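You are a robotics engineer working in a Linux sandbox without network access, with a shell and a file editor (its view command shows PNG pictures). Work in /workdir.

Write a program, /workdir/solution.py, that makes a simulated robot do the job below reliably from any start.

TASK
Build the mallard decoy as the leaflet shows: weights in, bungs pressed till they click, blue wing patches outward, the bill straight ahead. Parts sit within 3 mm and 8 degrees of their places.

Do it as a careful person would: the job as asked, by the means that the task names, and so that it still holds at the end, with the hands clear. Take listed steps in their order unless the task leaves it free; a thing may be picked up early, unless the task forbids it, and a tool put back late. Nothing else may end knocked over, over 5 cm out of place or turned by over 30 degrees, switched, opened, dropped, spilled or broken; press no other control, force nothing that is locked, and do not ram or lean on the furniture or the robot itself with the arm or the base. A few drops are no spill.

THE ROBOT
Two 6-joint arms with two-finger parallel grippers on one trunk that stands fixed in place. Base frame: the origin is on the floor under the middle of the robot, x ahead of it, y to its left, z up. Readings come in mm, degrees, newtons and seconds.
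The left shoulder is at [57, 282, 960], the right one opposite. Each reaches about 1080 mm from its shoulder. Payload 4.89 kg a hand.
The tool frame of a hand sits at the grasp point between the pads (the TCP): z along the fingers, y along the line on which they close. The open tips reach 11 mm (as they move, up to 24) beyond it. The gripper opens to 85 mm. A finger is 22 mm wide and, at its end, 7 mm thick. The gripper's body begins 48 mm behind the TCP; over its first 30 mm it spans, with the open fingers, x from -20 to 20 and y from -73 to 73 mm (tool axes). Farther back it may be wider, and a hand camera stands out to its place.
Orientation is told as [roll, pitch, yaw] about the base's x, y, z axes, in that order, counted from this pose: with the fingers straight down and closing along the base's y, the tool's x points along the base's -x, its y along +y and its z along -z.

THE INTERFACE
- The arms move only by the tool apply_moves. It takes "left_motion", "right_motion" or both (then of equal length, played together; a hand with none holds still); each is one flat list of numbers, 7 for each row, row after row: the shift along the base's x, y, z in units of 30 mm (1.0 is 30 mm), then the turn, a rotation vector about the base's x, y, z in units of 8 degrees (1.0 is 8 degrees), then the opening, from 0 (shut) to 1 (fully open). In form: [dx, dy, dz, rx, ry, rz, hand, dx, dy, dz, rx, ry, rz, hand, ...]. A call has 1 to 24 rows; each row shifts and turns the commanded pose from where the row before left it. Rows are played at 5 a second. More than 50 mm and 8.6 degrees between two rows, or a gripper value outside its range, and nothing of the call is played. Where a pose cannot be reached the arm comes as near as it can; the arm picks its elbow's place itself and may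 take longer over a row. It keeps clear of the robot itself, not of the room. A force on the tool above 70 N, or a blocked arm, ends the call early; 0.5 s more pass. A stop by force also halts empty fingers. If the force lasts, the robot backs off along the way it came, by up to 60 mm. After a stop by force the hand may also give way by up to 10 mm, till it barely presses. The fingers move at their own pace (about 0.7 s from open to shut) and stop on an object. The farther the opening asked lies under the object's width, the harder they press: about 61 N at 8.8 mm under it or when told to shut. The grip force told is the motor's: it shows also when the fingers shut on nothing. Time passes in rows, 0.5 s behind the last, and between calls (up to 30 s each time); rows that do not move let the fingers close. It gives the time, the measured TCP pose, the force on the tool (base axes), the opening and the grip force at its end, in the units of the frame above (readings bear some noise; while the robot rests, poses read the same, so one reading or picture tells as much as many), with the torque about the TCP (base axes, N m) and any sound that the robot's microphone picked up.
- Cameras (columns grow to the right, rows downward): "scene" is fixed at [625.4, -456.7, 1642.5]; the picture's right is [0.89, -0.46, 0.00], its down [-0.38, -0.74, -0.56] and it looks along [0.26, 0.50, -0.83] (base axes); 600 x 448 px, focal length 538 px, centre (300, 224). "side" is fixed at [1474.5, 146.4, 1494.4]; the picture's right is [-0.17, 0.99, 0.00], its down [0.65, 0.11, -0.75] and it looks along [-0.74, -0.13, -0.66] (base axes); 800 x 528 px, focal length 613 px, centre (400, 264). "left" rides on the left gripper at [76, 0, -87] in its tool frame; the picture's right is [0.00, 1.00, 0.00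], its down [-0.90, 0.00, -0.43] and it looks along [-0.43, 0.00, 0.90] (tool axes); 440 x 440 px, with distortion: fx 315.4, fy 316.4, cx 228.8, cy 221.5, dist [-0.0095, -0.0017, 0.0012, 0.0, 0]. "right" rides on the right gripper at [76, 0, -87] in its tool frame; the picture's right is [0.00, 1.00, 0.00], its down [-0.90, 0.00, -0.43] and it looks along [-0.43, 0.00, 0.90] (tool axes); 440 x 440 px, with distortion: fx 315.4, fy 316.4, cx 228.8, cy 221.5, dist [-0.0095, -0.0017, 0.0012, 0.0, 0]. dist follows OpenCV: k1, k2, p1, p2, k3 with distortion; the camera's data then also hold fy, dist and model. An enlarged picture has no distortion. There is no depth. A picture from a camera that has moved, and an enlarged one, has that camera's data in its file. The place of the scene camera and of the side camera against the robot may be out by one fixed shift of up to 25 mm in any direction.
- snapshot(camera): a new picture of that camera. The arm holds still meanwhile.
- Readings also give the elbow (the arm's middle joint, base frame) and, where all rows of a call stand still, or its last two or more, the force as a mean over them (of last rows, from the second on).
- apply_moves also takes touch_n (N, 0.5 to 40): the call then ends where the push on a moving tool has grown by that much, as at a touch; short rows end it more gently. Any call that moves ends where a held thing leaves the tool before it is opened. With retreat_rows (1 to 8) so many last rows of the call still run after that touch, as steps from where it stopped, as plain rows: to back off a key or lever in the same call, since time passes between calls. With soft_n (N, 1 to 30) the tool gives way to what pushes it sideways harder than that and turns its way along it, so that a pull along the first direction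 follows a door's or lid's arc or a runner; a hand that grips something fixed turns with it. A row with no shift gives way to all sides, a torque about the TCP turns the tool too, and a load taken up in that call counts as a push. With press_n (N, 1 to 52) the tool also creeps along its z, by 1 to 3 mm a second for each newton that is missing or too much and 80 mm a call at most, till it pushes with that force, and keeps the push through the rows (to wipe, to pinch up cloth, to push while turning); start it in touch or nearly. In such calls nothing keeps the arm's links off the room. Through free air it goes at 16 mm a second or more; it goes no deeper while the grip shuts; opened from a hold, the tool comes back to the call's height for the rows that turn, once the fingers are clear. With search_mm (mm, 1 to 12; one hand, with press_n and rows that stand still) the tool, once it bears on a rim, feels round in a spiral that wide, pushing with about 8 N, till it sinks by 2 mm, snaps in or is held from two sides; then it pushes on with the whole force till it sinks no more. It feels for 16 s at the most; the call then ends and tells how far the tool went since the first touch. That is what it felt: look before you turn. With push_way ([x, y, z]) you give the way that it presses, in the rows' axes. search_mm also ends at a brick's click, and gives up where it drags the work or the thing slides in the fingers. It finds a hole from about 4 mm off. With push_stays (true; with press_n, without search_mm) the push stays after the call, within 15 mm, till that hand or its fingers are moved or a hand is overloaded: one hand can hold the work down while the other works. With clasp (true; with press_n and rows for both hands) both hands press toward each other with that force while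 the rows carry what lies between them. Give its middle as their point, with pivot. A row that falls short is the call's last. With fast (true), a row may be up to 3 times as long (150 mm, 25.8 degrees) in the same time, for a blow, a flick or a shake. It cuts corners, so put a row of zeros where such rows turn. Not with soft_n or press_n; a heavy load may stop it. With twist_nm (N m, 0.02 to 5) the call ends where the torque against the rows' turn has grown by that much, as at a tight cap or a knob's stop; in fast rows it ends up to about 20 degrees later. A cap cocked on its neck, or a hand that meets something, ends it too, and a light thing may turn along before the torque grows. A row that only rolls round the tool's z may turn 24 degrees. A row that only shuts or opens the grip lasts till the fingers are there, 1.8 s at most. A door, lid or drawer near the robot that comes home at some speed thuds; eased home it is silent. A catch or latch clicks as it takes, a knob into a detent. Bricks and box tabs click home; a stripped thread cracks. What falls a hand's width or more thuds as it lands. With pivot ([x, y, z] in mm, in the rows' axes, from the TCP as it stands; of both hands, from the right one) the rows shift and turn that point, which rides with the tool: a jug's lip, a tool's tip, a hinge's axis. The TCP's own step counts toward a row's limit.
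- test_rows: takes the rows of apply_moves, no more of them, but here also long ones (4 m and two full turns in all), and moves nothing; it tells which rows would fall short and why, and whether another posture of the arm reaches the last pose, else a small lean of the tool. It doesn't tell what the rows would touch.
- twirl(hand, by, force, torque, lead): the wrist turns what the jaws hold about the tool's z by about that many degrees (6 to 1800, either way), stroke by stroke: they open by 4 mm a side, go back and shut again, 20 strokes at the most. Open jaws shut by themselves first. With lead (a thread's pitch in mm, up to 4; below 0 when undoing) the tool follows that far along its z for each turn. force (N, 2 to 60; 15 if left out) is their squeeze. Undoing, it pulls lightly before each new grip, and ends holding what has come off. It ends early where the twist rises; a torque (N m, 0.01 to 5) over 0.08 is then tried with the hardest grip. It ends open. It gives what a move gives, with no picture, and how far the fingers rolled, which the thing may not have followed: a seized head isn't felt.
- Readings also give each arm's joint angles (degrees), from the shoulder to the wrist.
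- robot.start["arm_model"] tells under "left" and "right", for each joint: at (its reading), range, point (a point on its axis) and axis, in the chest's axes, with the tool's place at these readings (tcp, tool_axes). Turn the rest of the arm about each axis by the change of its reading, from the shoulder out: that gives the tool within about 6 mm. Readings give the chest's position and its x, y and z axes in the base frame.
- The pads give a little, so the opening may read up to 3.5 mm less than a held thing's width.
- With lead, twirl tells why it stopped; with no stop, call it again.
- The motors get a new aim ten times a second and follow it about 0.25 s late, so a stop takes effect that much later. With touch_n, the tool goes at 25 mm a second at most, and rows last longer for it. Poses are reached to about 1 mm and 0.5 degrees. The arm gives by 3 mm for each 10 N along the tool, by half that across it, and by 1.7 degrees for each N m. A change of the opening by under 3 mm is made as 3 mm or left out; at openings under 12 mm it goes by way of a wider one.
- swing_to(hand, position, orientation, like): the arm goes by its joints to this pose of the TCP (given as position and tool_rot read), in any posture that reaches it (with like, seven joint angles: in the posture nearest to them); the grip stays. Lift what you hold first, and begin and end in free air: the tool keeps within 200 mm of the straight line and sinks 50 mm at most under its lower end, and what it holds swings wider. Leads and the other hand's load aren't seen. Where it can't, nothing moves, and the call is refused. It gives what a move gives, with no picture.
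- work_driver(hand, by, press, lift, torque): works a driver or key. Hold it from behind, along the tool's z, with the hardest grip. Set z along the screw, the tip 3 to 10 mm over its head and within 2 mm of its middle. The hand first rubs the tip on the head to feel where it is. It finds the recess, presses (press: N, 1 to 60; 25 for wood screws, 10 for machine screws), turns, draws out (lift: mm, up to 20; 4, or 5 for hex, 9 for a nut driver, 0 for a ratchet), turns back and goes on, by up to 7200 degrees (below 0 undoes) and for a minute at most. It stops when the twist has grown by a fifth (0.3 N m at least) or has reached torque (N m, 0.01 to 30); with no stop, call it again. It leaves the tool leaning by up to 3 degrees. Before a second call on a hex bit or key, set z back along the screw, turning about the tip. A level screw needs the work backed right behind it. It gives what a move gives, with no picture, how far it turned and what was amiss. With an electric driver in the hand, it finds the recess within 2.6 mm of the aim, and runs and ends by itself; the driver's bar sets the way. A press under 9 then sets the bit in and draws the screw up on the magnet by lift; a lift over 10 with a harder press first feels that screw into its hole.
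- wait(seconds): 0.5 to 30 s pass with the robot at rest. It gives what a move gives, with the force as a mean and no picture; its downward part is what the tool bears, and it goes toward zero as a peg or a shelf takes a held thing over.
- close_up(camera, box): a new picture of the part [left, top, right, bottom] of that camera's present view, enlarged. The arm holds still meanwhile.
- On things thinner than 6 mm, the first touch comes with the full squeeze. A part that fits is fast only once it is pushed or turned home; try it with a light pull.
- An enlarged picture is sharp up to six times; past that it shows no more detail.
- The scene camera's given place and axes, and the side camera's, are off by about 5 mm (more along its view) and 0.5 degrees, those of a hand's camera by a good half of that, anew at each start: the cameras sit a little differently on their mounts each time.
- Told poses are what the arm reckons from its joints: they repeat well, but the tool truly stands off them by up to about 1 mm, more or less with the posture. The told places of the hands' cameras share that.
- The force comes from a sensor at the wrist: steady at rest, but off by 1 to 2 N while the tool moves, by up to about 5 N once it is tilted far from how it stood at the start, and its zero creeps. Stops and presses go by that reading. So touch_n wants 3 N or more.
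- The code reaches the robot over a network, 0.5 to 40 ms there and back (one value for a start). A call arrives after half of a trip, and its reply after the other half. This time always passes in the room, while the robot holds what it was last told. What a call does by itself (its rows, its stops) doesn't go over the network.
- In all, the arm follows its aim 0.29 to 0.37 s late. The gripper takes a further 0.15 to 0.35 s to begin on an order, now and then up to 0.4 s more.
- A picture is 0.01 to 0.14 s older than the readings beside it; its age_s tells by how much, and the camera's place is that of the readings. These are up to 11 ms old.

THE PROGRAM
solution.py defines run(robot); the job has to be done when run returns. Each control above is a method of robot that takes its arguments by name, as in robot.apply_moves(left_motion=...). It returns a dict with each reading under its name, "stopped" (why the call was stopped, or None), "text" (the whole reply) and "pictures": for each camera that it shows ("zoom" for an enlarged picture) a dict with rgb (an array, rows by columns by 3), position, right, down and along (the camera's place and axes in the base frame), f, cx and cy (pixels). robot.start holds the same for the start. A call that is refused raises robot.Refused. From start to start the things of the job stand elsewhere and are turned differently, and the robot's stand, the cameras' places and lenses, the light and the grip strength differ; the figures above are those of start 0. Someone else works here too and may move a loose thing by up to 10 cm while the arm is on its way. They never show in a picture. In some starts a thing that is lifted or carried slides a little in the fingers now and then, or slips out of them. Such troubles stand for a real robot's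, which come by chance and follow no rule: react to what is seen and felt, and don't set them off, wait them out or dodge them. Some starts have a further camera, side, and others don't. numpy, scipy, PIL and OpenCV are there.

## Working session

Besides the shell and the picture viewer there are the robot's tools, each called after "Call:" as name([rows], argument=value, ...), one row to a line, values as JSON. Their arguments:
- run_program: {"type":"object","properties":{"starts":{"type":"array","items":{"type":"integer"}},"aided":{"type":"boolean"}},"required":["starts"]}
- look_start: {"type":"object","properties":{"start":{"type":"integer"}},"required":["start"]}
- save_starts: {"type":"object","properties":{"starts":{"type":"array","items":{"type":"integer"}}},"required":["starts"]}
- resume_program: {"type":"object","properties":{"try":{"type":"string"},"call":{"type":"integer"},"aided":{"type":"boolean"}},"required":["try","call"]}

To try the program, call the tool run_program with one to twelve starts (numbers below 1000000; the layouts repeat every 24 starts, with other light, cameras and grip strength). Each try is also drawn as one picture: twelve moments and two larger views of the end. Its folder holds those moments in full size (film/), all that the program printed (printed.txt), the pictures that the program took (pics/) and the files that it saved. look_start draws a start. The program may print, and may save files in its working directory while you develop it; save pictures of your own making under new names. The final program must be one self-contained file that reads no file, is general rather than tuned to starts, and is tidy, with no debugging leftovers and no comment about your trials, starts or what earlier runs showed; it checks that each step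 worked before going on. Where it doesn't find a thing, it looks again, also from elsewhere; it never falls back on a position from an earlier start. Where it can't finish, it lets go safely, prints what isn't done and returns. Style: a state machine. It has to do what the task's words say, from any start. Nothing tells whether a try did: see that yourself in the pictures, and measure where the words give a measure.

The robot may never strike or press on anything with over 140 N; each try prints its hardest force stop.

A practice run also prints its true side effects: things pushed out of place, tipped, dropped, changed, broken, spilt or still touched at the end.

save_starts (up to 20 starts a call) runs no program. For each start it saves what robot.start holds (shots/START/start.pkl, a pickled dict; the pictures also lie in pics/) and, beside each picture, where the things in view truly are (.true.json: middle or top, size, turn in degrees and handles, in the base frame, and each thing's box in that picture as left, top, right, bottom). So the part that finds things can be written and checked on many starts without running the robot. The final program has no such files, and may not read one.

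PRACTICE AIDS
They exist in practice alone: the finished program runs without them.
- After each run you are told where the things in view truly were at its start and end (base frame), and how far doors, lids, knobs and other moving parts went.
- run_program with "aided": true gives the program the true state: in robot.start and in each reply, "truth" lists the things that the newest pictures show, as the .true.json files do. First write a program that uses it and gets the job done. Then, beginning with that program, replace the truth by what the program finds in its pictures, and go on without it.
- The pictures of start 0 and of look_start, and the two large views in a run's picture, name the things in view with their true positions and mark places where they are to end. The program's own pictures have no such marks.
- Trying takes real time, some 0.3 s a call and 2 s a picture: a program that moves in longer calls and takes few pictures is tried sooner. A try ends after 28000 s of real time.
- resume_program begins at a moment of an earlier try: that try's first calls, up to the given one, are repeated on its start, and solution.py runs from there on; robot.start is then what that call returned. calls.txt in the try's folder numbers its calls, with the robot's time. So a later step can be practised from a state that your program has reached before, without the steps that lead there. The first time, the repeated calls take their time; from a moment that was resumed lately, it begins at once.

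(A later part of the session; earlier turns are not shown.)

Call:
run_program(starts=[48,49,50,51,53,55,57,58], aided=true)

```text
start 48: the program ran to its end; ended at 1606 s after 643 calls; force stops 0; side effects: none; picture: runs/019_start48/film.png
truly, at the start (base frame, mm): decoy body middle [875.0, 189.0, 775.0], turned 91.0 degrees; ballast weight middle [677.0, 354.0, 755.0], turned -16.0 degrees; left wing middle [698.0, -175.0, 754.0], turned 131.0 degrees; ballast weight middle [703.0, -5.0, 755.0], turned -172.0 degrees; right wing middle [865.0, -175.0, 754.0], turned -73.0 degrees; decoy tail middle [845.0, 388.0, 756.0], turned -117.0 degrees; neck dowel middle [716.0, -67.0, 771.0], turned -89.0 degrees; neck ring middle [757.0, 139.0, 744.0], turned -79.0 degrees; decoy head middle [1043.0, -207.0, 772.0], turned -60.0 degrees; wooden bung middle [897.0, -31.0, 749.0], turned 9.0 degrees; wooden bung middle [655.0, 145.0, 749.0], turned -42.0 degrees; dowel block middle [716.0, -67.0, 750.0], turned -89.0 degrees
truly, at the end (base frame, mm): decoy body middle [875.0, 189.0, 775.0], turned 91.0 degrees; ballast weight middle [844.0, 204.0, 775.0], turned -119.0 degrees; left wing middle [698.0, -175.0, 754.0], turned 131.0 degrees; ballast weight middle [906.0, 205.0, 775.0], turned 4.0 degrees; right wing middle [865.0, -175.0, 754.0], turned -73.0 degrees; decoy tail middle [867.0, 368.0, 753.0], turned 107.0 degrees; neck dowel middle [716.0, -67.0, 771.0], turned -89.0 degrees; neck ring middle [757.0, 139.0, 744.0], turned -79.0 degrees; decoy head middle [1043.0, -207.0, 772.0], turned -60.0 degrees; wooden bung middle [844.0, 204.0, 802.0], turned 24.0 degrees; wooden bung middle [906.0, 205.0, 802.0], turned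 26.0 degrees
Not done: tail, left wing, right wing, dowel, ring, head
 CALIBRATE SURVEY |weight: pick <inject> RECOVER SURVEY PEER EXAMINE ok pick <inject> RECOVER SURVEY PEER EXAMINE pick HAND_OVER CARRY SET_DOWN ok |bung: pick <thud> <inject> RECOVER SURVEY EXAMINE ok pick <thud> <inject> RECOVER SURVEY EXAMINE pick HAND_OVER CARRY SET_DOWN ok |tail: pick <thud> <inject> RECOVER SURVEY EXAMINE SURVEY SURVEY EXAMINE SURVEY SURVEY SURVEY EXAMINE SURVEY SURVEY GIVE_UP

start 49: the program ran to its end; ended at 1622 s after 714 calls; force stops 0; side effects: none; picture: runs/019_start49/film.png
truly, at the start (base frame, mm): decoy body middle [913.0, -126.0, 775.0], turned -98.0 degrees; ballast weight middle [799.0, 168.0, 755.0], turned 77.0 degrees; left wing middle [703.0, -425.0, 754.0], turned 163.0 degrees; ballast weight middle [772.0, -28.0, 755.0], turned 0.0 degrees; right wing middle [833.0, -486.0, 754.0], turned -66.0 degrees; decoy tail middle [937.0, 153.0, 756.0], turned -2.0 degrees; neck dowel middle [741.0, -275.0, 771.0], turned -83.0 degrees; neck ring middle [694.0, -58.0, 744.0], turned -44.0 degrees; decoy head middle [855.0, -346.0, 772.0], turned 7.0 degrees; wooden bung middle [766.0, -146.0, 749.0], turned -87.0 degrees; wooden bung middle [671.0, 158.0, 749.0], turned 54.0 degrees
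truly, at the end (base frame, mm): decoy body middle [912.0, -126.0, 775.0], turned -98.0 degrees; ballast weight middle [940.0, -146.0, 775.0], turned 58.0 degrees; left wing middle [945.0, -119.0, 814.0], turned -98.0 degrees; ballast weight middle [880.0, -137.0, 775.0], turned -132.0 degrees; right wing middle [884.0, -111.0, 814.0], turned -98.0 degrees; decoy tail middle [929.0, -15.0, 816.0], turned -98.0 degrees; neck dowel middle [900.0, -213.0, 804.0], turned -58.0 degrees; neck ring middle [900.0, -212.0, 805.0], turned 72.0 degrees; decoy head middle [883.0, -310.0, 767.0], turned -35.0 degrees; wooden bung middle [941.0, -146.0, 802.0], turned -26.0 degrees; wooden bung middle [879.0, -137.0, 802.0], turned -15.0 degrees
Not done: head
 CALIBRATE SURVEY |weight: pick <inject> RECOVER SURVEY PEER EXAMINE ok ok PEER |bung: pick <thud> <inject> RECOVER SURVEY EXAMINE ok pick HAND_OVER <slip> <thud> RECOVER SURVEY EXAMINE ok |tail: pick <thud> <inject> RECOVER SURVEY EXAMINE pick SET_DOWN ok |left: ok |right: ok |dowel: pick <thud> <inject> RECOVER SURVEY FETCH EXAMINE pick SET_DOWN ok |ring: ok |head: pick <thud> <inject> RECOVER SURVEY EXAMINE SURVEY SURVEY EXAMINE SURVEY SURVEY EXAMINE SURVEY EXAMINE SURVEY EXAMINE SURVEY GIVE_UP

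start 50: the program ran to its end; ended at 1319 s after 605 calls; force stops 0; side effects: none; picture: runs/019_start50/film.png
truly, at the start (base frame, mm): decoy body middle [867.0, 105.0, 775.0], turned -81.0 degrees; ballast weight middle [672.0, 100.0, 755.0], turned -47.0 degrees; left wing middle [790.0, -268.0, 754.0], turned 149.0 degrees; ballast weight middle [693.0, 259.0, 755.0], turned 5.0 degrees; right wing middle [907.0, -145.0, 754.0], turned 10.0 degrees; decoy tail middle [795.0, 383.0, 756.0], turned -109.0 degrees; neck dowel middle [680.0, 3.0, 771.0], turned -74.0 degrees; neck ring middle [1022.0, 228.0, 744.0], turned -177.0 degrees; decoy head middle [1087.0, -187.0, 772.0], turned 19.0 degrees; wooden bung middle [752.0, 306.0, 749.0], turned -32.0 degrees; wooden bung middle [917.0, 359.0, 749.0], turned 84.0 degrees; dowel block middle [680.0, 3.0, 750.0], turned -74.0 degrees
truly, at the end (base frame, mm): decoy body middle [867.0, 105.0, 775.0], turned -81.0 degrees; ballast weight middle [839.0, 85.0, 775.0], turned -166.0 degrees; left wing middle [896.0, 121.0, 814.0], turned -81.0 degrees; ballast weight middle [900.0, 94.0, 775.0], turned -164.0 degrees; right wing middle [835.0, 112.0, 814.0], turned -80.0 degrees; decoy tail middle [850.0, 217.0, 816.0], turned -81.0 degrees; neck dowel middle [880.0, 19.0, 804.0], turned 37.0 degrees; neck ring middle [881.0, 19.0, 805.0], turned 117.0 degrees; decoy head middle [885.0, -11.0, 842.0], turned -81.0 degrees; wooden bung middle [839.0, 85.0, 802.0], turned -100.0 degrees; wooden bung middle [900.0, 95.0, 802.0], turned 10.0 degrees
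The decoy is built.
 CALIBRATE SURVEY |weight: pick <thud> <inject> RECOVER SURVEY PEER EXAMINE ok pick <inject> RECOVER SURVEY PEER EXAMINE ok PEER |bung: pick <inject> RECOVER SURVEY EXAMINE ok pick HAND_OVER CARRY put |tail: pick <inject> RECOVER SURVEY EXAMINE pick <slip> RECOVER SURVEY EXAMINE FETCH EXAMINE ok |left: FETCH GRASP <slip> RECOVER SURVEY EXAMINE pick <inject> RECOVER SURVEY EXAMINE pick HAND_OVER CARRY SET_DOWN ok |right: ok |dowel: ok PRESS CHECK |ring: ok |head: pick SET_DOWN ok INSPECT FINISH

start 51: the program ran to its end; ended at 1022 s after 403 calls; force stops 0; side effects: none; picture: runs/019_start51/film.png
truly, at the start (base frame, mm): decoy body middle [870.0, -16.0, 775.0], turned -90.0 degrees; ballast weight middle [736.0, 48.0, 755.0], turned -118.0 degrees; left wing middle [851.0, -433.0, 754.0], turned -92.0 degrees; ballast weight middle [651.0, 221.0, 755.0], turned -143.0 degrees; right wing middle [814.0, -248.0, 754.0], turned 78.0 degrees; decoy tail middle [901.0, 205.0, 756.0], turned 12.0 degrees; neck dowel middle [709.0, -224.0, 771.0], turned -64.0 degrees; neck ring middle [751.0, 360.0, 744.0], turned 134.0 degrees; decoy head middle [991.0, 26.0, 772.0], turned -84.0 degrees; wooden bung middle [750.0, -137.0, 749.0], turned 124.0 degrees; wooden bung middle [788.0, 224.0, 749.0], turned 111.0 degrees; dowel block middle [709.0, -224.0, 750.0], turned -64.0 degrees
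truly, at the end (base frame, mm): decoy body middle [870.0, -16.0, 775.0], turned -90.0 degrees; ballast weight middle [900.0, -32.0, 775.0], turned 158.0 degrees; left wing middle [851.0, -433.0, 754.0], turned -92.0 degrees; ballast weight middle [840.0, -32.0, 775.0], turned 11.0 degrees; right wing middle [814.0, -248.0, 754.0], turned 78.0 degrees; decoy tail middle [901.0, 205.0, 756.0], turned 12.0 degrees; neck dowel middle [709.0, -224.0, 771.0], turned -64.0 degrees; neck ring middle [751.0, 360.0, 744.0], turned 134.0 degrees; decoy head middle [991.0, 26.0, 772.0], turned -84.0 degrees; wooden bung middle [878.0, -59.0, 812.0], turned 173.0 degrees; wooden bung middle [788.0, 224.0, 749.0], turned 111.0 degrees
Not done: bung, bung, tail, left wing, right wing, dowel, ring, head
 CALIBRATE SURVEY |weight: ok pick <inject> RECOVER SURVEY PEER EXAMINE ok |bung: pick <inject> RECOVER SURVEY EXAMINE SURVEY SURVEY EXAMINE SURVEY SURVEY SURVEY EXAMINE SURVEY EXAMINE EXAMINE SURVEY GIVE_UP

start 53: the program ran to its end; ended at 1170 s after 463 calls; force stops 0; side effects: none; picture: runs/019_start53/film.png
truly, at the start (base frame, mm): decoy body middle [854.0, 1.0, 775.0], turned -94.0 degrees; ballast weight middle [776.0, 363.0, 755.0], turned -20.0 degrees; left wing middle [724.0, -391.0, 754.0], turned 14.0 degrees; ballast weight middle [967.0, 152.0, 755.0], turned 119.0 degrees; right wing middle [872.0, -260.0, 754.0], turned 85.0 degrees; decoy tail middle [874.0, 205.0, 756.0], turned -162.0 degrees; neck dowel middle [702.0, -149.0, 771.0], turned -91.0 degrees; neck ring middle [728.0, 182.0, 744.0], turned -139.0 degrees; decoy head middle [682.0, -236.0, 772.0], turned -157.0 degrees; wooden bung middle [876.0, 283.0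, 749.0], turned -153.0 degrees; wooden bung middle [965.0, 202.0, 749.0], turned 54.0 degrees; dowel block middle [702.0, -149.0, 750.0], turned -91.0 degrees
truly, at the end (base frame, mm): decoy body middle [854.0, 1.0, 775.0], turned -94.0 degrees; ballast weight middle [822.0, -13.0, 775.0], turned -39.0 degrees; left wing middle [724.0, -391.0, 754.0], turned 14.0 degrees; ballast weight middle [884.0, -17.0, 775.0], turned 148.0 degrees; right wing middle [872.0, -260.0, 754.0], turned 85.0 degrees; decoy tail middle [873.0, 205.0, 756.0], turned -162.0 degrees; neck dowel middle [702.0, -149.0, 771.0], turned -91.0 degrees; neck ring middle [728.0, 182.0, 744.0], turned -139.0 degrees; decoy head middle [682.0, -236.0, 772.0], turned -157.0 degrees; wooden bung middle [992.0, 395.0, 751.0], turned -167.0 degrees; wooden bung middle [965.0, 202.0, 749.0], turned 54.0 degrees
Not done: bung, bung, tail, left wing, right wing, dowel, ring, head
 CALIBRATE SURVEY |weight: pick <inject> RECOVER SURVEY PEER EXAMINE ok pick <inject> RECOVER SURVEY PEER EXAMINE ok |bung: pick <thud> <inject> RECOVER SURVEY EXAMINE SURVEY SURVEY EXAMINE SURVEY SURVEY SURVEY EXAMINE EXAMINE SURVEY SURVEY GIVE_UP

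start 55: the program ran to its end; ended at 1570 s after 678 calls; force stops 0; side effects: none; picture: runs/019_start55/film.png
truly, at the start (base frame, mm): decoy body middle [867.0, 93.0, 775.0], turned -89.0 degrees; ballast weight middle [689.0, 209.0, 755.0], turned 5.0 degrees; left wing middle [722.0, -186.0, 754.0], turned 142.0 degrees; ballast weight middle [760.0, 72.0, 755.0], turned -179.0 degrees; right wing middle [763.0, -336.0, 754.0], turned 59.0 degrees; decoy tail middle [998.0, 29.0, 756.0], turned -44.0 degrees; neck dowel middle [699.0, -34.0, 771.0], turned -120.0 degrees; neck ring middle [903.0, 330.0, 744.0], turned 15.0 degrees; decoy head middle [975.0, -111.0, 772.0], turned -148.0 degrees; wooden bung middle [887.0, 460.0, 749.0], turned 146.0 degrees; wooden bung middle [793.0, 338.0, 749.0], turned 37.0 degrees; dowel block middle [699.0, -34.0, 750.0], turned -120.0 degrees
truly, at the end (base frame, mm): decoy body middle [866.0, 93.0, 775.0], turned -89.0 degrees; ballast weight middle [897.0, 78.0, 775.0], turned -150.0 degrees; left wing middle [897.0, 105.0, 814.0], turned -90.0 degrees; ballast weight middle [835.0, 77.0, 775.0], turned -173.0 degrees; right wing middle [835.0, 104.0, 814.0], turned -90.0 degrees; decoy tail middle [865.0, 206.0, 816.0], turned -89.0 degrees; neck dowel middle [868.0, 5.0, 804.0], turned -58.0 degrees; neck ring middle [868.0, 5.0, 805.0], turned 144.0 degrees; decoy head middle [987.0, -103.0, 772.0], turned -148.0 degrees; wooden bung middle [835.0, 77.0, 802.0], turned -80.0 degrees; wooden bung middle [897.0, 78.0, 802.0], turned 123.0 degrees
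Not done: head
 CALIBRATE SURVEY |weight: pick <inject> RECOVER SURVEY PEER EXAMINE ok pick <thud> <inject> RECOVER SURVEY PEER EXAMINE ok |bung: ok pick <inject> RECOVER SURVEY EXAMINE ok |tail: ok |left: ok |right: pick <inject> RECOVER SURVEY EXAMINE ok |dowel: ok |ring: ok |head: pick <inject> RECOVER SURVEY EXAMINE SURVEY SURVEY EXAMINE SURVEY SURVEY SURVEY EXAMINE SURVEY SURVEY GIVE_UP

start 57: the program ran to its end; ended at 1213 s after 483 calls; force stops 0; side effects: none; picture: runs/019_start57/film.png
truly, at the start (base frame, mm): decoy body middle [850.0, -76.0, 775.0], turned 81.0 degrees; ballast weight middle [640.0, 52.0, 755.0], turned -110.0 degrees; left wing middle [721.0, -396.0, 754.0], turned 92.0 degrees; ballast weight middle [972.0, 170.0, 755.0], turned 4.0 degrees; right wing middle [800.0, -400.0, 754.0], turned -104.0 degrees; decoy tail middle [742.0, 240.0, 756.0], turned 168.0 degrees; neck dowel middle [696.0, -217.0, 771.0], turned -104.0 degrees; neck ring middle [869.0, 178.0, 744.0], turned 140.0 degrees; decoy head middle [683.0, -73.0, 772.0], turned -165.0 degrees; wooden bung middle [681.0, 143.0, 749.0], turned 176.0 degrees; wooden bung middle [933.0, 244.0, 749.0], turned 14.0 degrees; dowel block middle [696.0, -217.0, 750.0], turned -104.0 degrees
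truly, at the end (base frame, mm): decoy body middle [849.0, -76.0, 775.0], turned 81.0 degrees; ballast weight middle [820.0, -56.0, 775.0], turned 158.0 degrees; left wing middle [721.0, -396.0, 754.0], turned 92.0 degrees; ballast weight middle [881.0, -66.0, 775.0], turned 28.0 degrees; right wing middle [800.0, -400.0, 754.0], turned -104.0 degrees; decoy tail middle [742.0, 240.0, 756.0], turned 168.0 degrees; neck dowel middle [696.0, -217.0, 771.0], turned -104.0 degrees; neck ring middle [869.0, 178.0, 744.0], turned 140.0 degrees; decoy head middle [683.0, -73.0, 772.0], turned -165.0 degrees; wooden bung middle [820.0, -56.0, 802.0], turned -13.0 degrees; wooden bung middle [929.0, 233.0, 751.0], turned -7.0 degrees
Not done: bung, tail, left wing, right wing, dowel, ring, head
 CALIBRATE SURVEY |weight: pick <inject> RECOVER SURVEY PEER EXAMINE ok pick <inject> RECOVER SURVEY PEER EXAMINE pick ALIGN CARRY put PEER |bung: ok pick <inject> RECOVER SURVEY EXAMINE SURVEY SURVEY EXAMINE SURVEY SURVEY SURVEY EXAMINE SURVEY SURVEY GIVE_UP

start 58: the program ran to its end; ended at 1365 s after 551 calls; force stops 0; side effects: none; picture: runs/019_start58/film.png
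truly, at the start (base frame, mm): decoy body middle [921.0, 5.0, 775.0], turned 89.0 degrees; ballast weight middle [689.0, 232.0, 755.0], turned -167.0 degrees; left wing middle [803.0, -349.0, 754.0], turned 25.0 degrees; ballast weight middle [745.0, 422.0, 755.0], turned -124.0 degrees; right wing middle [798.0, -202.0, 754.0], turned -90.0 degrees; decoy tail middle [917.0, 268.0, 756.0], turned 101.0 degrees; neck dowel middle [718.0, -93.0, 771.0], turned -96.0 degrees; neck ring middle [665.0, 59.0, 744.0], turned 60.0 degrees; decoy head middle [768.0, 75.0, 772.0], turned 153.0 degrees; wooden bung middle [703.0, 187.0, 749.0], turned 52.0 degrees; wooden bung middle [882.0, 422.0, 749.0], turned -158.0 degrees; dowel block middle [718.0, -93.0, 750.0], turned -96.0 degrees
truly, at the end (base frame, mm): decoy body middle [920.0, 5.0, 775.0], turned 89.0 degrees; ballast weight middle [890.0, 21.0, 775.0], turned 114.0 degrees; left wing middle [803.0, -349.0, 754.0], turned 25.0 degrees; ballast weight middle [951.0, 20.0, 775.0], turned -34.0 degrees; right wing middle [798.0, -202.0, 754.0], turned -90.0 degrees; decoy tail middle [933.0, 367.0, 753.0], turned -113.0 degrees; neck dowel middle [718.0, -93.0, 771.0], turned -96.0 degrees; neck ring middle [665.0, 59.0, 744.0], turned 60.0 degrees; decoy head middle [768.0, 75.0, 772.0], turned 153.0 degrees; wooden bung middle [890.0, 21.0, 802.0], turned 39.0 degrees; wooden bung middle [951.0, 20.0, 802.0], turned 30.0 degrees
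Not done: tail, left wing, right wing, dowel, ring, head
 CALIBRATE SURVEY |weight: pick <inject> RECOVER SURVEY PEER EXAMINE ok pick <thud> <inject> RECOVER SURVEY PEER EXAMINE ok |bung: ok pick <thud> <inject> RECOVER SURVEY EXAMINE pick HAND_OVER CARRY put |tail: pick <inject> RECOVER SURVEY EXAMINE SURVEY SURVEY EXAMINE SURVEY SURVEY SURVEY EXAMINE SURVEY SURVEY GIVE_UP
```

```bash
cd /workdir; ls; ls src dev; wc -l src/*; ls runs | tail -30
```

```text
dev
pics
runs
shots
solution.py
src
src_v1
start0
dev:
aid.py
base.py
body.res
body2.res
brief.sh
build.sh
common3.py
data.py
e1.py
e2.py
e3.py
e4.py
fbody.py
fbody2.py
ffing.py
fhead.py
fing.res
fitlib.py
fround.py
ftail.py
ftail2.py
fwing.py
head.res
hooks.py
lib.py
m9.res
mont.py
resume.sh
seats.py
show.py
sub.py
tail.res
tail2.res
truth.py
vz.py
wing.res
x1.py
x2.py
x3.py

src:
01_geometry.py
02_shapes.py
02b_job.py
03_vision.py
03b_world.py
04_finder.py
05_arm.py
06_planner.py
07_machine.py
    88 src/01_geometry.py
   317 src/02_shapes.py
    94 src/02b_job.py
   144 src/03_vision.py
    98 src/03b_world.py
   321 src/04_finder.py
   195 src/05_arm.py
   419 src/06_planner.py
   490 src/07_machine.py
  2166 total
015_start41
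015_start42
015_start43
016_start3
017_start0
017_start1
017_start2
017_start4
017_start5
017_start6
018_start10
018_start11
018_start12
018_start13
018_start14
018_start15
018_start16
018_start17
018_start6
018_start7
018_start8
018_start9
019_start48
019_start49
019_start50
019_start51
019_start53
019_start55
019_start57
019_start58
```

```bash
cd /workdir; cat src/01_geometry.py src/02_shapes.py src/02b_job.py
```

```text
"""Builds the mallard decoy.

A state machine takes the parts in the leaflet's order.  Things are found by their colours and
measured by fitting their outlines to the pictures of the hand cameras.  Every grasp is chosen so
that the arm reaches both the part and its seat without touching anything else.

Lengths are in mm, angles in degrees, forces in N; poses are 4 x 4 matrices.
"""
from collections import Counter
from contextlib import suppress
from dataclasses import dataclass
from enum import Enum, auto
from functools import lru_cache
from itertools import product

import cv2
import numpy as np
from numpy.linalg import inv, norm
from numpy.polynomial.polynomial import polyval
from scipy.interpolate import CubicSpline
from scipy.spatial import ConvexHull
from scipy.spatial.transform import Rotation


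# ---------------------------------------------------------------------------------- poses

def pose(rotation, position=(0, 0, 0)):
    result = np.eye(4)
    result[:3, :3], result[:3, 3] = rotation, position
    return result


def shift(x=0.0, y=0.0, z=0.0):
    return pose(np.eye(3), (x, y, z))


def turn(x=0.0, y=0.0, z=0.0):
    """Turns about x, then about y, then about z."""
    return pose(Rotation.from_euler("xyz", (x, y, z), degrees=True).as_matrix())


def twist(values):
    """The pose for a shift and a rotation vector."""
    return pose(Rotation.from_rotvec(values[3:], degrees=True).as_matrix(), values[:3])


def untwist(frame):
    return np.r_[frame[:3, 3], Rotation.from_matrix(frame[:3, :3]).as_rotvec(degrees=True)]


def moved(frame, points):
    """Points in a frame, or in each of a stack of frames, as seen from outside."""
    offset = frame[:3, 3] if frame.ndim == 2 else frame[..., None, :3, 3]
    return np.asarray(points, float) @ np.swapaxes(frame[..., :3, :3], -1, -2) + offset


def mean_pose(frames):
    frames = np.array(frames)
    return pose(Rotation.from_matrix(frames[:, :3, :3]).mean().as_matrix(), frames[:, :3, 3].mean(0))


def apart(a, b):
    """The distance and the angle between two poses."""
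    step = untwist(inv(a) @ b)
    return norm(step[:3]), norm(step[3:])


def heading(frame):
    return np.degrees(np.arctan2(frame[1, 0], frame[0, 0]))


def tilt(frame):
    return np.degrees(np.arccos(np.clip(frame[..., 2, 2], -1, 1)))


def spins(count):
    return np.array([turn(z=angle) for angle in np.arange(count) * 360 / count])


def unit(vectors):
    return vectors / (norm(vectors, axis=-1, keepdims=True) + 1e-12)


def vectors(x, y, z):
    return np.stack(np.broadcast_arrays(x, y, z), -1).astype(float)


UP, FINGERS_DOWN = np.array([0.0, 0.0, 1.0]), turn(y=180)


# ---------------------------------------------------------------------------------- shapes
# A solid is a nearly convex stack of rings: an array of (rings, points in a ring, 3).

def smooth(rows, times=3):
    steps = np.arange((len(rows) - 1) * times + 1) / times
    return CubicSpline(np.arange(len(rows)), rows)(steps)


def around(count):
    angles = np.arange(count) * 2 * np.pi / count
    return np.cos(angles), np.sin(angles)


def loft(rows, count=64, power=1.0):
    """Level ellipses, each given as (z, front x, back x, half width)."""
    z, front, back, half = np.transpose(rows)[..., None]
    cos, sin = (np.sign(v) * np.abs(v) ** power for v in around(count))
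    return vectors((front + back) / 2 + (front - back) / 2 * cos, half * sin, z)


def lathe(profile, x=0.0, y=0.0, count=40):
    """Level circles, each given as (radius, z)."""
    return loft([(z, r, -r, r) for r, z in profile], count) + (x, y, 0)


def rod(radius, length, chamfer):
    return lathe([(radius - chamfer, 0), (radius, chamfer), (radius, length - chamfer),
                  (radius - chamfer, length)])


def prism(rows):
    """Level rectangles, each given as (z, least x, most x, least y, most y)."""
    return np.array([[(x0, y0, z), (x1, y0, z), (x1, y1, z), (x0, y1, z)]
                     for z, x0, x1, y0, y1 in rows], float)


def closed(ring):
    return np.r_[ring, ring[:1]]


def circle(radius, z, x=0.0, y=0.0):
    return closed(lathe([(radius, z)], x, y)[0])


def facets(solid):
    """The four corners of each facet, the two lids included."""
    lids = solid[[0, -1]].mean(1, keepdims=True) + 0 * solid[:1]
    rings = np.r_[lids[:1], solid, lids[1:]]
    beside = np.roll(rings, -1, 1)
    return np.stack([rings[:-1], beside[:-1], beside[1:], rings[1:]])


def outward(corners):
    normals = unit(np.cross(corners[2] - corners[0], corners[3] - corners[1]))
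    middles = corners.mean(0)
    return normals * np.sign(np.sum(normals * (middles - middles.mean((0, 1)))))


def bounding_planes(solid):
    planes = ConvexHull(solid.reshape(-1, 3), qhull_options="QJ").equations
    return planes[np.unique(np.round(planes[:, :3] * 12), axis=0, return_index=True)[1]]


def screened(planes, eye, points, slack):
    """Which points a convex solid, shrunk by the slack, hides from the eye."""
    rates = (points - eye) @ planes[:, :3].T
    cuts = -(planes[:, :3] @ eye + planes[:, 3] + slack) / np.where(rates == 0, 1e-12, rates)
    enters = np.where(rates < 0, cuts, 0).max(1)
    return enters < np.minimum(np.where(rates >= 0, cuts, 1).min(1), 1)


def skin(solid, spacing):
    """Evenly spread points on a solid, with their normals."""
    corners = facets(solid)
    points, normals = [], []
    for (a, b, c, d), normal in zip(corners.swapaxes(0, 1), outward(corners)):
        across, along = (int(max(norm(p, axis=1).max(), norm(q, axis=1).max()) / spacing * 1.5) + 2
                         for p, q in ((b - a, c - d), (d - a, c - b)))
        u = np.linspace(0, 1, across)[:, None, None, None]
        v = np.linspace(0, 1, along)[:, None, None]
        spread = (a + (b - a) * u) * (1 - v) + (d + (c - d) * u) * v
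        points.append(spread.reshape(-1, 3))
        normals.append((normal + 0 * spread).reshape(-1, 3))
    points, normals = np.concatenate(points), np.concatenate(normals)
    keep = np.unique(np.round(points / spacing), axis=0, return_index=True)[1]
    return points[keep], normals[keep]


class Shape:
    """Solids with the creases and paint borders that show on them, and the mouths of their bores."""

    def __init__(self, solids, lines=(), paint=None, slack=0.15, spacing=2.0, mouths=()):
        self.solids, self.lines, self.mouths = solids, list(lines), mouths
        self.slack, self.spacing = slack, spacing
        self.sizes = np.array([norm(np.ptp(each.reshape(-1, 3), axis=0)) for each in solids + self.lines])
        self.hulls = [bounding_planes(solid) for solid in solids]
        self.facets = [(corners.mean(0), outward(corners)) for corners in map(facets, solids)]
        skins = [skin(solid, spacing) for solid in solids]
        self.points, self.normals = (np.concatenate(each) for each in zip(*skins))
        self.colours = paint(*self.points.T) if paint else None
        self.middle = (self.points.min(0) + self.points.max(0)) / 2
        self.radius = norm(self.points - self.middle, axis=1).max()

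    def encloses(self, points, margin):
        return np.any([np.max(points @ hull[:, :3].T + hull[:, 3], -1) < margin for hull in self.hulls], 0)

    def hides(self, eye, points, slack):
        hidden = np.any([screened(hull, eye, points, slack) for hull in self.hulls], 0)
        for middle, radius in self.mouths:
            crossing = eye + (points - eye) * (middle[2] - eye[2]) / (points[:, 2:] - eye[2])
            hidden &= norm(crossing - middle, axis=1) > radius
        return hidden

    def edges(self, eye, pixel):
        """Points on the outlines and lines that the eye sees, with their directions.  They lie
        closer on small features."""
        pieces = []
        for solid, (middles, normals) in zip(self.solids, self.facets):
            facing = np.sum(normals * (eye - middles), -1) > 0
            rim = facing[1:] != facing[:-1]
            rib = (facing != np.roll(facing, 1, 1))[1:-1]
            pieces.append((np.r_[solid[rim], solid[:-1][rib]],
                           np.r_[np.roll(solid, -1, 1)[rim], solid[1:][rib]]))
        pieces += [(line[:-1], line[1:]) for line in self.lines]
        starts, ends = (np.concatenate(each) for each in zip(*pieces))
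        owners = np.repeat(np.arange(len(pieces)), [len(piece[0]) for piece in pieces])
        spacing = np.maximum(np.minimum(self.sizes[owners] / 55, 2.5), 2.5 * pixel)
        steps = ends - starts
        lengths = norm(np.cross(steps, unit(starts - eye)), axis=1) / spacing + 1e-9
        total = np.cumsum(lengths)
        marks = np.arange(0.5, total[-1])
        which = np.searchsorted(total, marks)
        points = ends[which] - steps[which] * ((total[which] - marks) / lengths[which])[:, None]
        seen = np.ones(len(points), bool)
        for index, hull in enumerate(self.hulls):
            seen &= (owners[which] == index) | ~screened(hull, eye, points, self.slack)
        return points[seen], steps[which][seen]


# Each part has its origin on its underside, in the socket or the axis that locates it, and its x
# toward the decoy's front.  The body has its origin on the table under its middle.

DECK = 60.9
BORES = ((15, 31), (15, -31))
WING_PEGS = ((-35, 27), (-35, -27))
NECK_X, TAIL_X = 87, -95
UNKNOWN, WHITE, BLACK, GREY, RED, GREEN, YELLOW, BLUE, BROWN, DARK_BROWN, PALE_WOOD, OAK = range(12)


def plain(colour):
    return lambda x, y, z: np.full(len(x), colour)


def body_shape():
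    rows = [(0.9, 117.4, -116.85, 59.75), (8.9, 129.6, -129.5, 64.85), (18.9, 136.7, -137.2, 68.7),
            (30.9, 138.85, -139.8, 69.85), (42.9, 136.8, -137.3, 68.85), (53.9, 129.1, -128.35, 64.7),
            (DECK, 118.95, -117.45, 58.8)]
    hull = loft(smooth(rows), 72, 0.85)
    hull[..., 1] *= 1 + 0.045 * hull[..., 0] / 140
    pegs = [lathe([(4, DECK), (4, DECK + 7.05), (3.25, DECK + 7.8)], *at, 20) for at in WING_PEGS]
    pegs.append(prism([(DECK + z, TAIL_X - h, TAIL_X + h, -h, h)
                       for z, h in ((0, 5.55), (9.2, 5.55), (10.2, 4.55))]))
    lines = [circle(9.38, DECK, *at) for at in BORES] + [circle(6.25, DECK, NECK_X)]
    lines += [vectors([-40, 50], y, DECK) for y in (48.95, -48.95)]
    for x, bow, half in ((-86, -2.65, 33), (-76, -2.8, 38), (56.45, 2.85, 46)):
        y = np.linspace(-half, half, 13)
        lines.append(vectors(x + bow * (y / 49) ** 2, y, DECK))

    def paint(x, y, z):
        return np.select([z > DECK + 1, x > 58, x < -87, x < -77, np.abs(y) > 49],
                         [PALE_WOOD, RED, BLACK, WHITE, WHITE], DARK_BROWN)

    return Shape([hull] + pegs, lines, paint, 0.3, 3, [(np.r_[at, DECK], 8.3) for at in BORES])


def wing_shape(side):
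    """The left wing for side 1, the right one for side -1."""
    cos, sin = around(64)
    x = 65 * cos
    y = polyval(cos, (-0.63, 4.07, -4.32, 1.0)) + sin * polyval(cos, (18.96, 8.16, 1.5, 0.85, -2.29))
    dome = [(8.85, 1, 1, 0), (14.2, 0.971, 0.965, 0.57), (19.6, 0.842, 0.839, 4.15),
            (23.53, 0.646, 0.63, 9.24), (25.86, 0.419, 0.408, 14.2), (26.75, 0.229, 0.1, 13.2)]
    z, length, width, ahead = np.r_[[(0, 0.989, 0.983, 0)], smooth(dome, 2)].T[..., None]
    solid = vectors(x * length + ahead - 26.92, y * width - 0.33, z)

    def patch_border(at):
        return 10.8 + 0.094 * at

    def bar(at):
        """A line across the patch, from the wing's foot to the patch's upper border."""
        cut = np.array([(at, np.interp(at, ring[32::-1, 0], ring[32::-1, 1]), ring[0, 2])
                        for ring in solid])
        top = np.interp(-patch_border(at), -cut[1:, 1], cut[1:, 2])
        return np.r_[cut[cut[:, 2] < top], [(at, patch_border(at), top)]]

    lines = [bar(at) for at in (-53.11, -49.84, -17.35, -13.86)]
    lines.append(np.array([bar(at)[-1] for at in np.linspace(-53.11, -13.86, 7)]))
    lines += [circle(12.6, 0), circle(4.6, 0, -50, -4)]

    def paint(x, y, z):
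        outside = (y * side < patch_border(x)) | (x < -53.1) | (x > -13.9)
        socket = (z < 0.1) & (np.hypot(x, y) < 13)
        return np.select([socket, outside, (x < -49.8) | (x > -17.4)], [UNKNOWN, BROWN, WHITE], BLUE)

    return Shape([solid * (1, side, 1)], [line * (1, side, 1) for line in lines], paint, slack=0.6)


def tail_shape():
    rows = [(0, 17.45, -17.55, 24), (6, 17.35, -20.2, 24.95), (12, 17.55, -28.35, 24.45),
            (18, 15.2, -39, 21.95), (23, 6.6, -45.35, 17.7), (27, -3.55, -51.65, 12.45),
            (29.5, -21.85, -52.8, 8.15), (31, -45.1, -53, 3.25)]
    angles = np.linspace(-np.pi / 2, np.pi / 2, 25)
    cos, sin = np.cos(angles), np.sin(angles)
    border = vectors(-34.94 + 2 * cos ** 2, 14.26 * sin, 22.18 + 9 * cos)
    socket = closed(prism([(0, -6, 6, -6, 6)])[0])

    def paint(x, y, z):
        return np.select([(z < 0.1) & (np.hypot(x, y) < 8), x < -34], [UNKNOWN, WHITE], BLACK)

    return Shape([loft(smooth(rows))], [border, socket], paint, 0.9)


def head_shape():
    skull = [(10, 13.5, -15.1, 15.05), (17, 23.3, -17.6, 17.85), (25, 34.2, -21.4, 21.4),
             (33, 40.2, -22.9, 22.2), (42, 40.4, -22.9, 21.3), (51, 35.2, -20.95, 17.95),
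             (58, 25.85, -15.85, 12.95), (62, 16.4, -8.35, 7), (63.7, 7.6, 0.1, 0.3)]
    bill = [(36, 34.15, 11.25, 10.45), (47, 30.85, 11.1, 8.05), (58, 26.6, 11.5, 5),
            (68, 24.35, 11.75, 3.85), (75, 23.2, 11.2, 3.3), (80, 22.5, 7.95, 3.1),
            (82.25, 22.15, 4.4, 2.1), (82.95, 22.1, 1.65, 0.65)]
    x, z, wide, high = smooth(bill).T[..., None]
    cos, sin = around(32)
    eye = [(3.46 * np.cos(a), 45.93 + 3.46 * np.sin(a)) for a in np.radians([-80, -40, 0, 40, 80])]
    solids = [loft(smooth(skull)), lathe([(19.5, 0), (18.1, 9.7), (17, 22)]),
              vectors(x, wide * cos, z + high * sin), lathe(eye, 20, 17.7, 12), lathe(eye, 20, -17.7, 12)]
    return Shape(solids, [circle(6.5, 0)], lambda x, y, z: np.where(x > 41, YELLOW, GREEN), 0.3)


def weight_shape():
    return Shape([rod(8.8, 30, 1.15)], [circle(7.6, 30), circle(7.6, 0)], plain(GREY), spacing=1.5)


def bung_shape():
    solids = [lathe([(12, 9), (12, 17.5), (10.5, 19)]), lathe([(8, 0), (9.1, 1.15), (9.1, 10)])]
    return Shape(solids, [circle(10.5, 19), circle(12, 17.5)], plain(PALE_WOOD), spacing=1.5)


def dowel_shape():
    lines = [circle(4.6, 50), circle(6, 48.6), circle(4.6, 0), circle(6, 1.4)]
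    return Shape([rod(6, 50, 1.4)], lines, plain(PALE_WOOD), spacing=1.5)


def ring_shape():
    lines = [circle(radius, z) for radius in (19.5, 7.4) for z in (0, 9)] + [circle(20.5, 8)]
    return Shape([rod(20.5, 9, 1)], lines, lambda x, y, z: np.where(np.hypot(x, y) > 7, WHITE, DARK_BROWN))


def block_shape():
    solid = prism([(z, -30, 30, -30, 30) for z in (0, 20)])
    return Shape([solid], [closed(solid[1])], plain(OAK))


def leaflet_shape():
    def paint(x, y, z):
        return np.where((x < 0.52 * z - 94) & (z < 130), WHITE, UNKNOWN)

    return Shape([prism([(0, -95, 96, -210, 210), (265, 41, 44, -210, 210)])], (), paint, spacing=4)


def finger_tip(opening):
    """How far the finger tips reach beyond the TCP."""
    shut = 1 - opening / 85
    return np.sqrt(57.15 ** 2 - (opening / 2 - 5.34) ** 2) - 31.99 - 0.51 * shut + 0.12 * shut ** 2


def pad_outline(opening):
    """The x and z of a finger pad's rim, from one upper corner round the tip to the other."""
    arc = np.radians(np.linspace(0, 90, 7))
    half = np.r_[[(10.98, -37.46)], np.c_[6.08 + 4.9 * np.cos(arc), 4.9 * np.sin(arc) - 4.9]]
    return np.r_[half, half[::-1] * (-1, 1)] + (0, finger_tip(opening))


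def pads_shape(opening):
    """The edges of the finger pads that face the hand's camera, in the tool frame."""
    x, z = pad_outline(opening).T
    inner = opening / 2 + 0.14 - 0.17 * (1 - opening / 85)
    first = 3 if opening > 20 else 9
    lines = [vectors(x[first:], inner, z[first:]), vectors(x[3], [inner, inner + 6.62], z[3]),
             vectors(x[0], [inner + 1.56, inner + 6.62], z[0]), vectors(-x[0], [inner, inner + 3], z[0])]
    lines += [vectors(x[0], inner + depth, [z[0], z.max() - 4]) for depth in (1.56, 6.62)]
    palm = prism([(depth, -5, 5, -5, 5) for depth in (-200, -190)])
    return Shape([palm], [line * (1, side, 1) for line in lines for side in (1, -1)], spacing=10)


@lru_cache(maxsize=None)
def hand_shape(opening, sweep=0):
    """The gripper in its tool frame, with the room that the fingers need to open by the sweep."""
    inner, outer, tip = opening / 2, (opening + sweep) / 2, finger_tip(opening)
    x, z = pad_outline(opening).T
    finger = [np.array([vectors(x, y, z) for y in (inner, outer + 6.7)]),
              prism([(depth, -7.5, 7.5, inner + 6, outer + 13.5) for depth in (tip - 41, tip - 6)]),
              prism([(tip - 38, -14, 14, inner, outer + 14), (tip - 45, -14, 14, inner - 1, outer + 28),
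                     (tip - 49, -14, 14, inner - 2, outer + 32), (-72, -20, 20, 8, 73),
                     (-110, -20, 20, 8, 73)])]
    palm = [prism([(-48, -20, 20, -35, 35), (-78, -20, 20, -40, 40)]),
            lathe([(42, -78), (45, -200)], count=12),
            prism([(depth, -68, -38, -25, 25) for depth in (-88, -152)])]
    return Shape([solid * (1, side, 1) for solid in finger for side in (1, -1)] + palm, spacing=5)


CAMERA_HOUSING = Shape([np.array([vectors([58, 94, 110, 74], y, [-94, -77, -111, -129])
                                  for y in (-20, 20)])], spacing=5)


def hand_points(opening, sweep=0):
    return np.r_[hand_shape(round(opening), sweep).points, CAMERA_HOUSING.points]


# ---------------------------------------------------------------------------------- the job

@dataclass(eq=False)
class Kind:
    """A kind of thing and, for a part, how it is held."""
    name: str
    shape: Shape
    is_round: bool = False
    width: float = 0.0          # between the pads
    pinch: tuple = (0, 0, 0)    # the point between the pads
    floor: float = 0.0          # the fingers stay above this height
    skew: float = 0.0           # the pads close along y turned by this angle
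    shallower: tuple = (0,)     # where room is short, the fingers may stay higher by so much
    is_reversible: bool = False


BODY = Kind("body", body_shape())
LEAFLET = Kind("leaflet", leaflet_shape())
BLOCK = Kind("dowel block", block_shape())
WEIGHT = Kind("weight", weight_shape(), True, 17.6, (0, 0, 25), 17, is_reversible=True)
BUNG = Kind("bung", bung_shape(), True, 24, (0, 0, 14.5), 10.5)
TAIL = Kind("tail", tail_shape(), False, 50, (-2.5, 0, 7.5), 2)
LEFT_WING = Kind("left wing", wing_shape(1), False, 41.2, (-4, 0, 8.8), 2, 1.3)
RIGHT_WING = Kind("right wing", wing_shape(-1), False, 41.2, (-4, 0, 8.8), 2, -1.3)
DOWEL = Kind("dowel", dowel_shape(), True, 12, (0, 0, 42), 32, is_reversible=True)
RING = Kind("ring", ring_shape(), True, 41, (0, 0, 5.5), 1.8, is_reversible=True)
HEAD = Kind("head", head_shape(), False, 44.4, (8.5, 0, 35), 22, 0, (0, 4, 8))


def end_over_end(kind):
    return shift(*2 * kind.shape.middle) @ turn(y=180)


@dataclass(eq=False)
class Step:
    """A part and its seat on the body; the heights are those of the part's underside."""
    kind: Kind
    place: tuple
    meets: float        # here it meets the rim or the peg
    let_go: float       # here the fingers let go of it
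    home: float         # here it ends
    tight: bool = False
    clicks: bool = False
    on_dowel: bool = False

    def seat(self, height=None):
        return shift(*self.place, self.home if height is None else height)

    def is_met(self, where):
        """Tells whether a part with this pose on the body sits as it should."""
        off = inv(self.seat()) @ where
        middle = self.kind.shape.middle
        angle = tilt(off) if self.kind.is_round else norm(untwist(off)[3:])
        return norm(moved(off, middle) - middle) < 2.4 and angle < 5

    def is_begun(self, where):
        """Tells whether a part with this pose on the body stands straight in the mouth of its bore."""
        return norm(where[:2, 3] - self.place) < 2.5 and where[2, 3] < self.meets - 1 and tilt(where) < 7


STEPS = ([Step(WEIGHT, bore, DECK, DECK - 12, DECK - 41) for bore in BORES]
         + [Step(BUNG, bore, DECK, DECK - 9, DECK - 9, tight=True, clicks=True) for bore in BORES]
         + [Step(TAIL, (TAIL_X, 0), DECK + 10, DECK, DECK),
            Step(LEFT_WING, BORES[0], DECK + 10, DECK, DECK),
            Step(RIGHT_WING, BORES[1], DECK + 10, DECK, DECK),
            Step(DOWEL, (NECK_X, 0), DECK, DECK - 22, DECK - 22, tight=True),
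            Step(RING, (NECK_X, 0), DECK + 28, DECK, DECK, on_dowel=True),
            Step(HEAD, (NECK_X, 0), DECK + 28, DECK + 9, DECK + 9, on_dowel=True)])
DOWEL_STEP = next(step for step in STEPS if step.kind is DOWEL)


@lru_cache(maxsize=None)
def assembly(steps):
    """The body's shape with the parts of these steps in their seats."""
    solids, lines = list(BODY.shape.solids), list(BODY.shape.lines)
    for step in steps:
        solids += [moved(step.seat(), solid) for solid in step.kind.shape.solids]
        lines += [moved(step.seat(), line) for line in step.kind.shape.lines]
    return Shape(solids, lines, slack=0.3, spacing=20)


@dataclass(eq=False)
class Thing:
    kind: Kind
    pose: np.ndarray
    is_sure: bool = True    # else it has to be examined before it is taken

    def points(self):
        return moved(self.pose, self.kind.shape.points)

    def middle(self):
        return moved(self.pose, self.kind.shape.middle)
```

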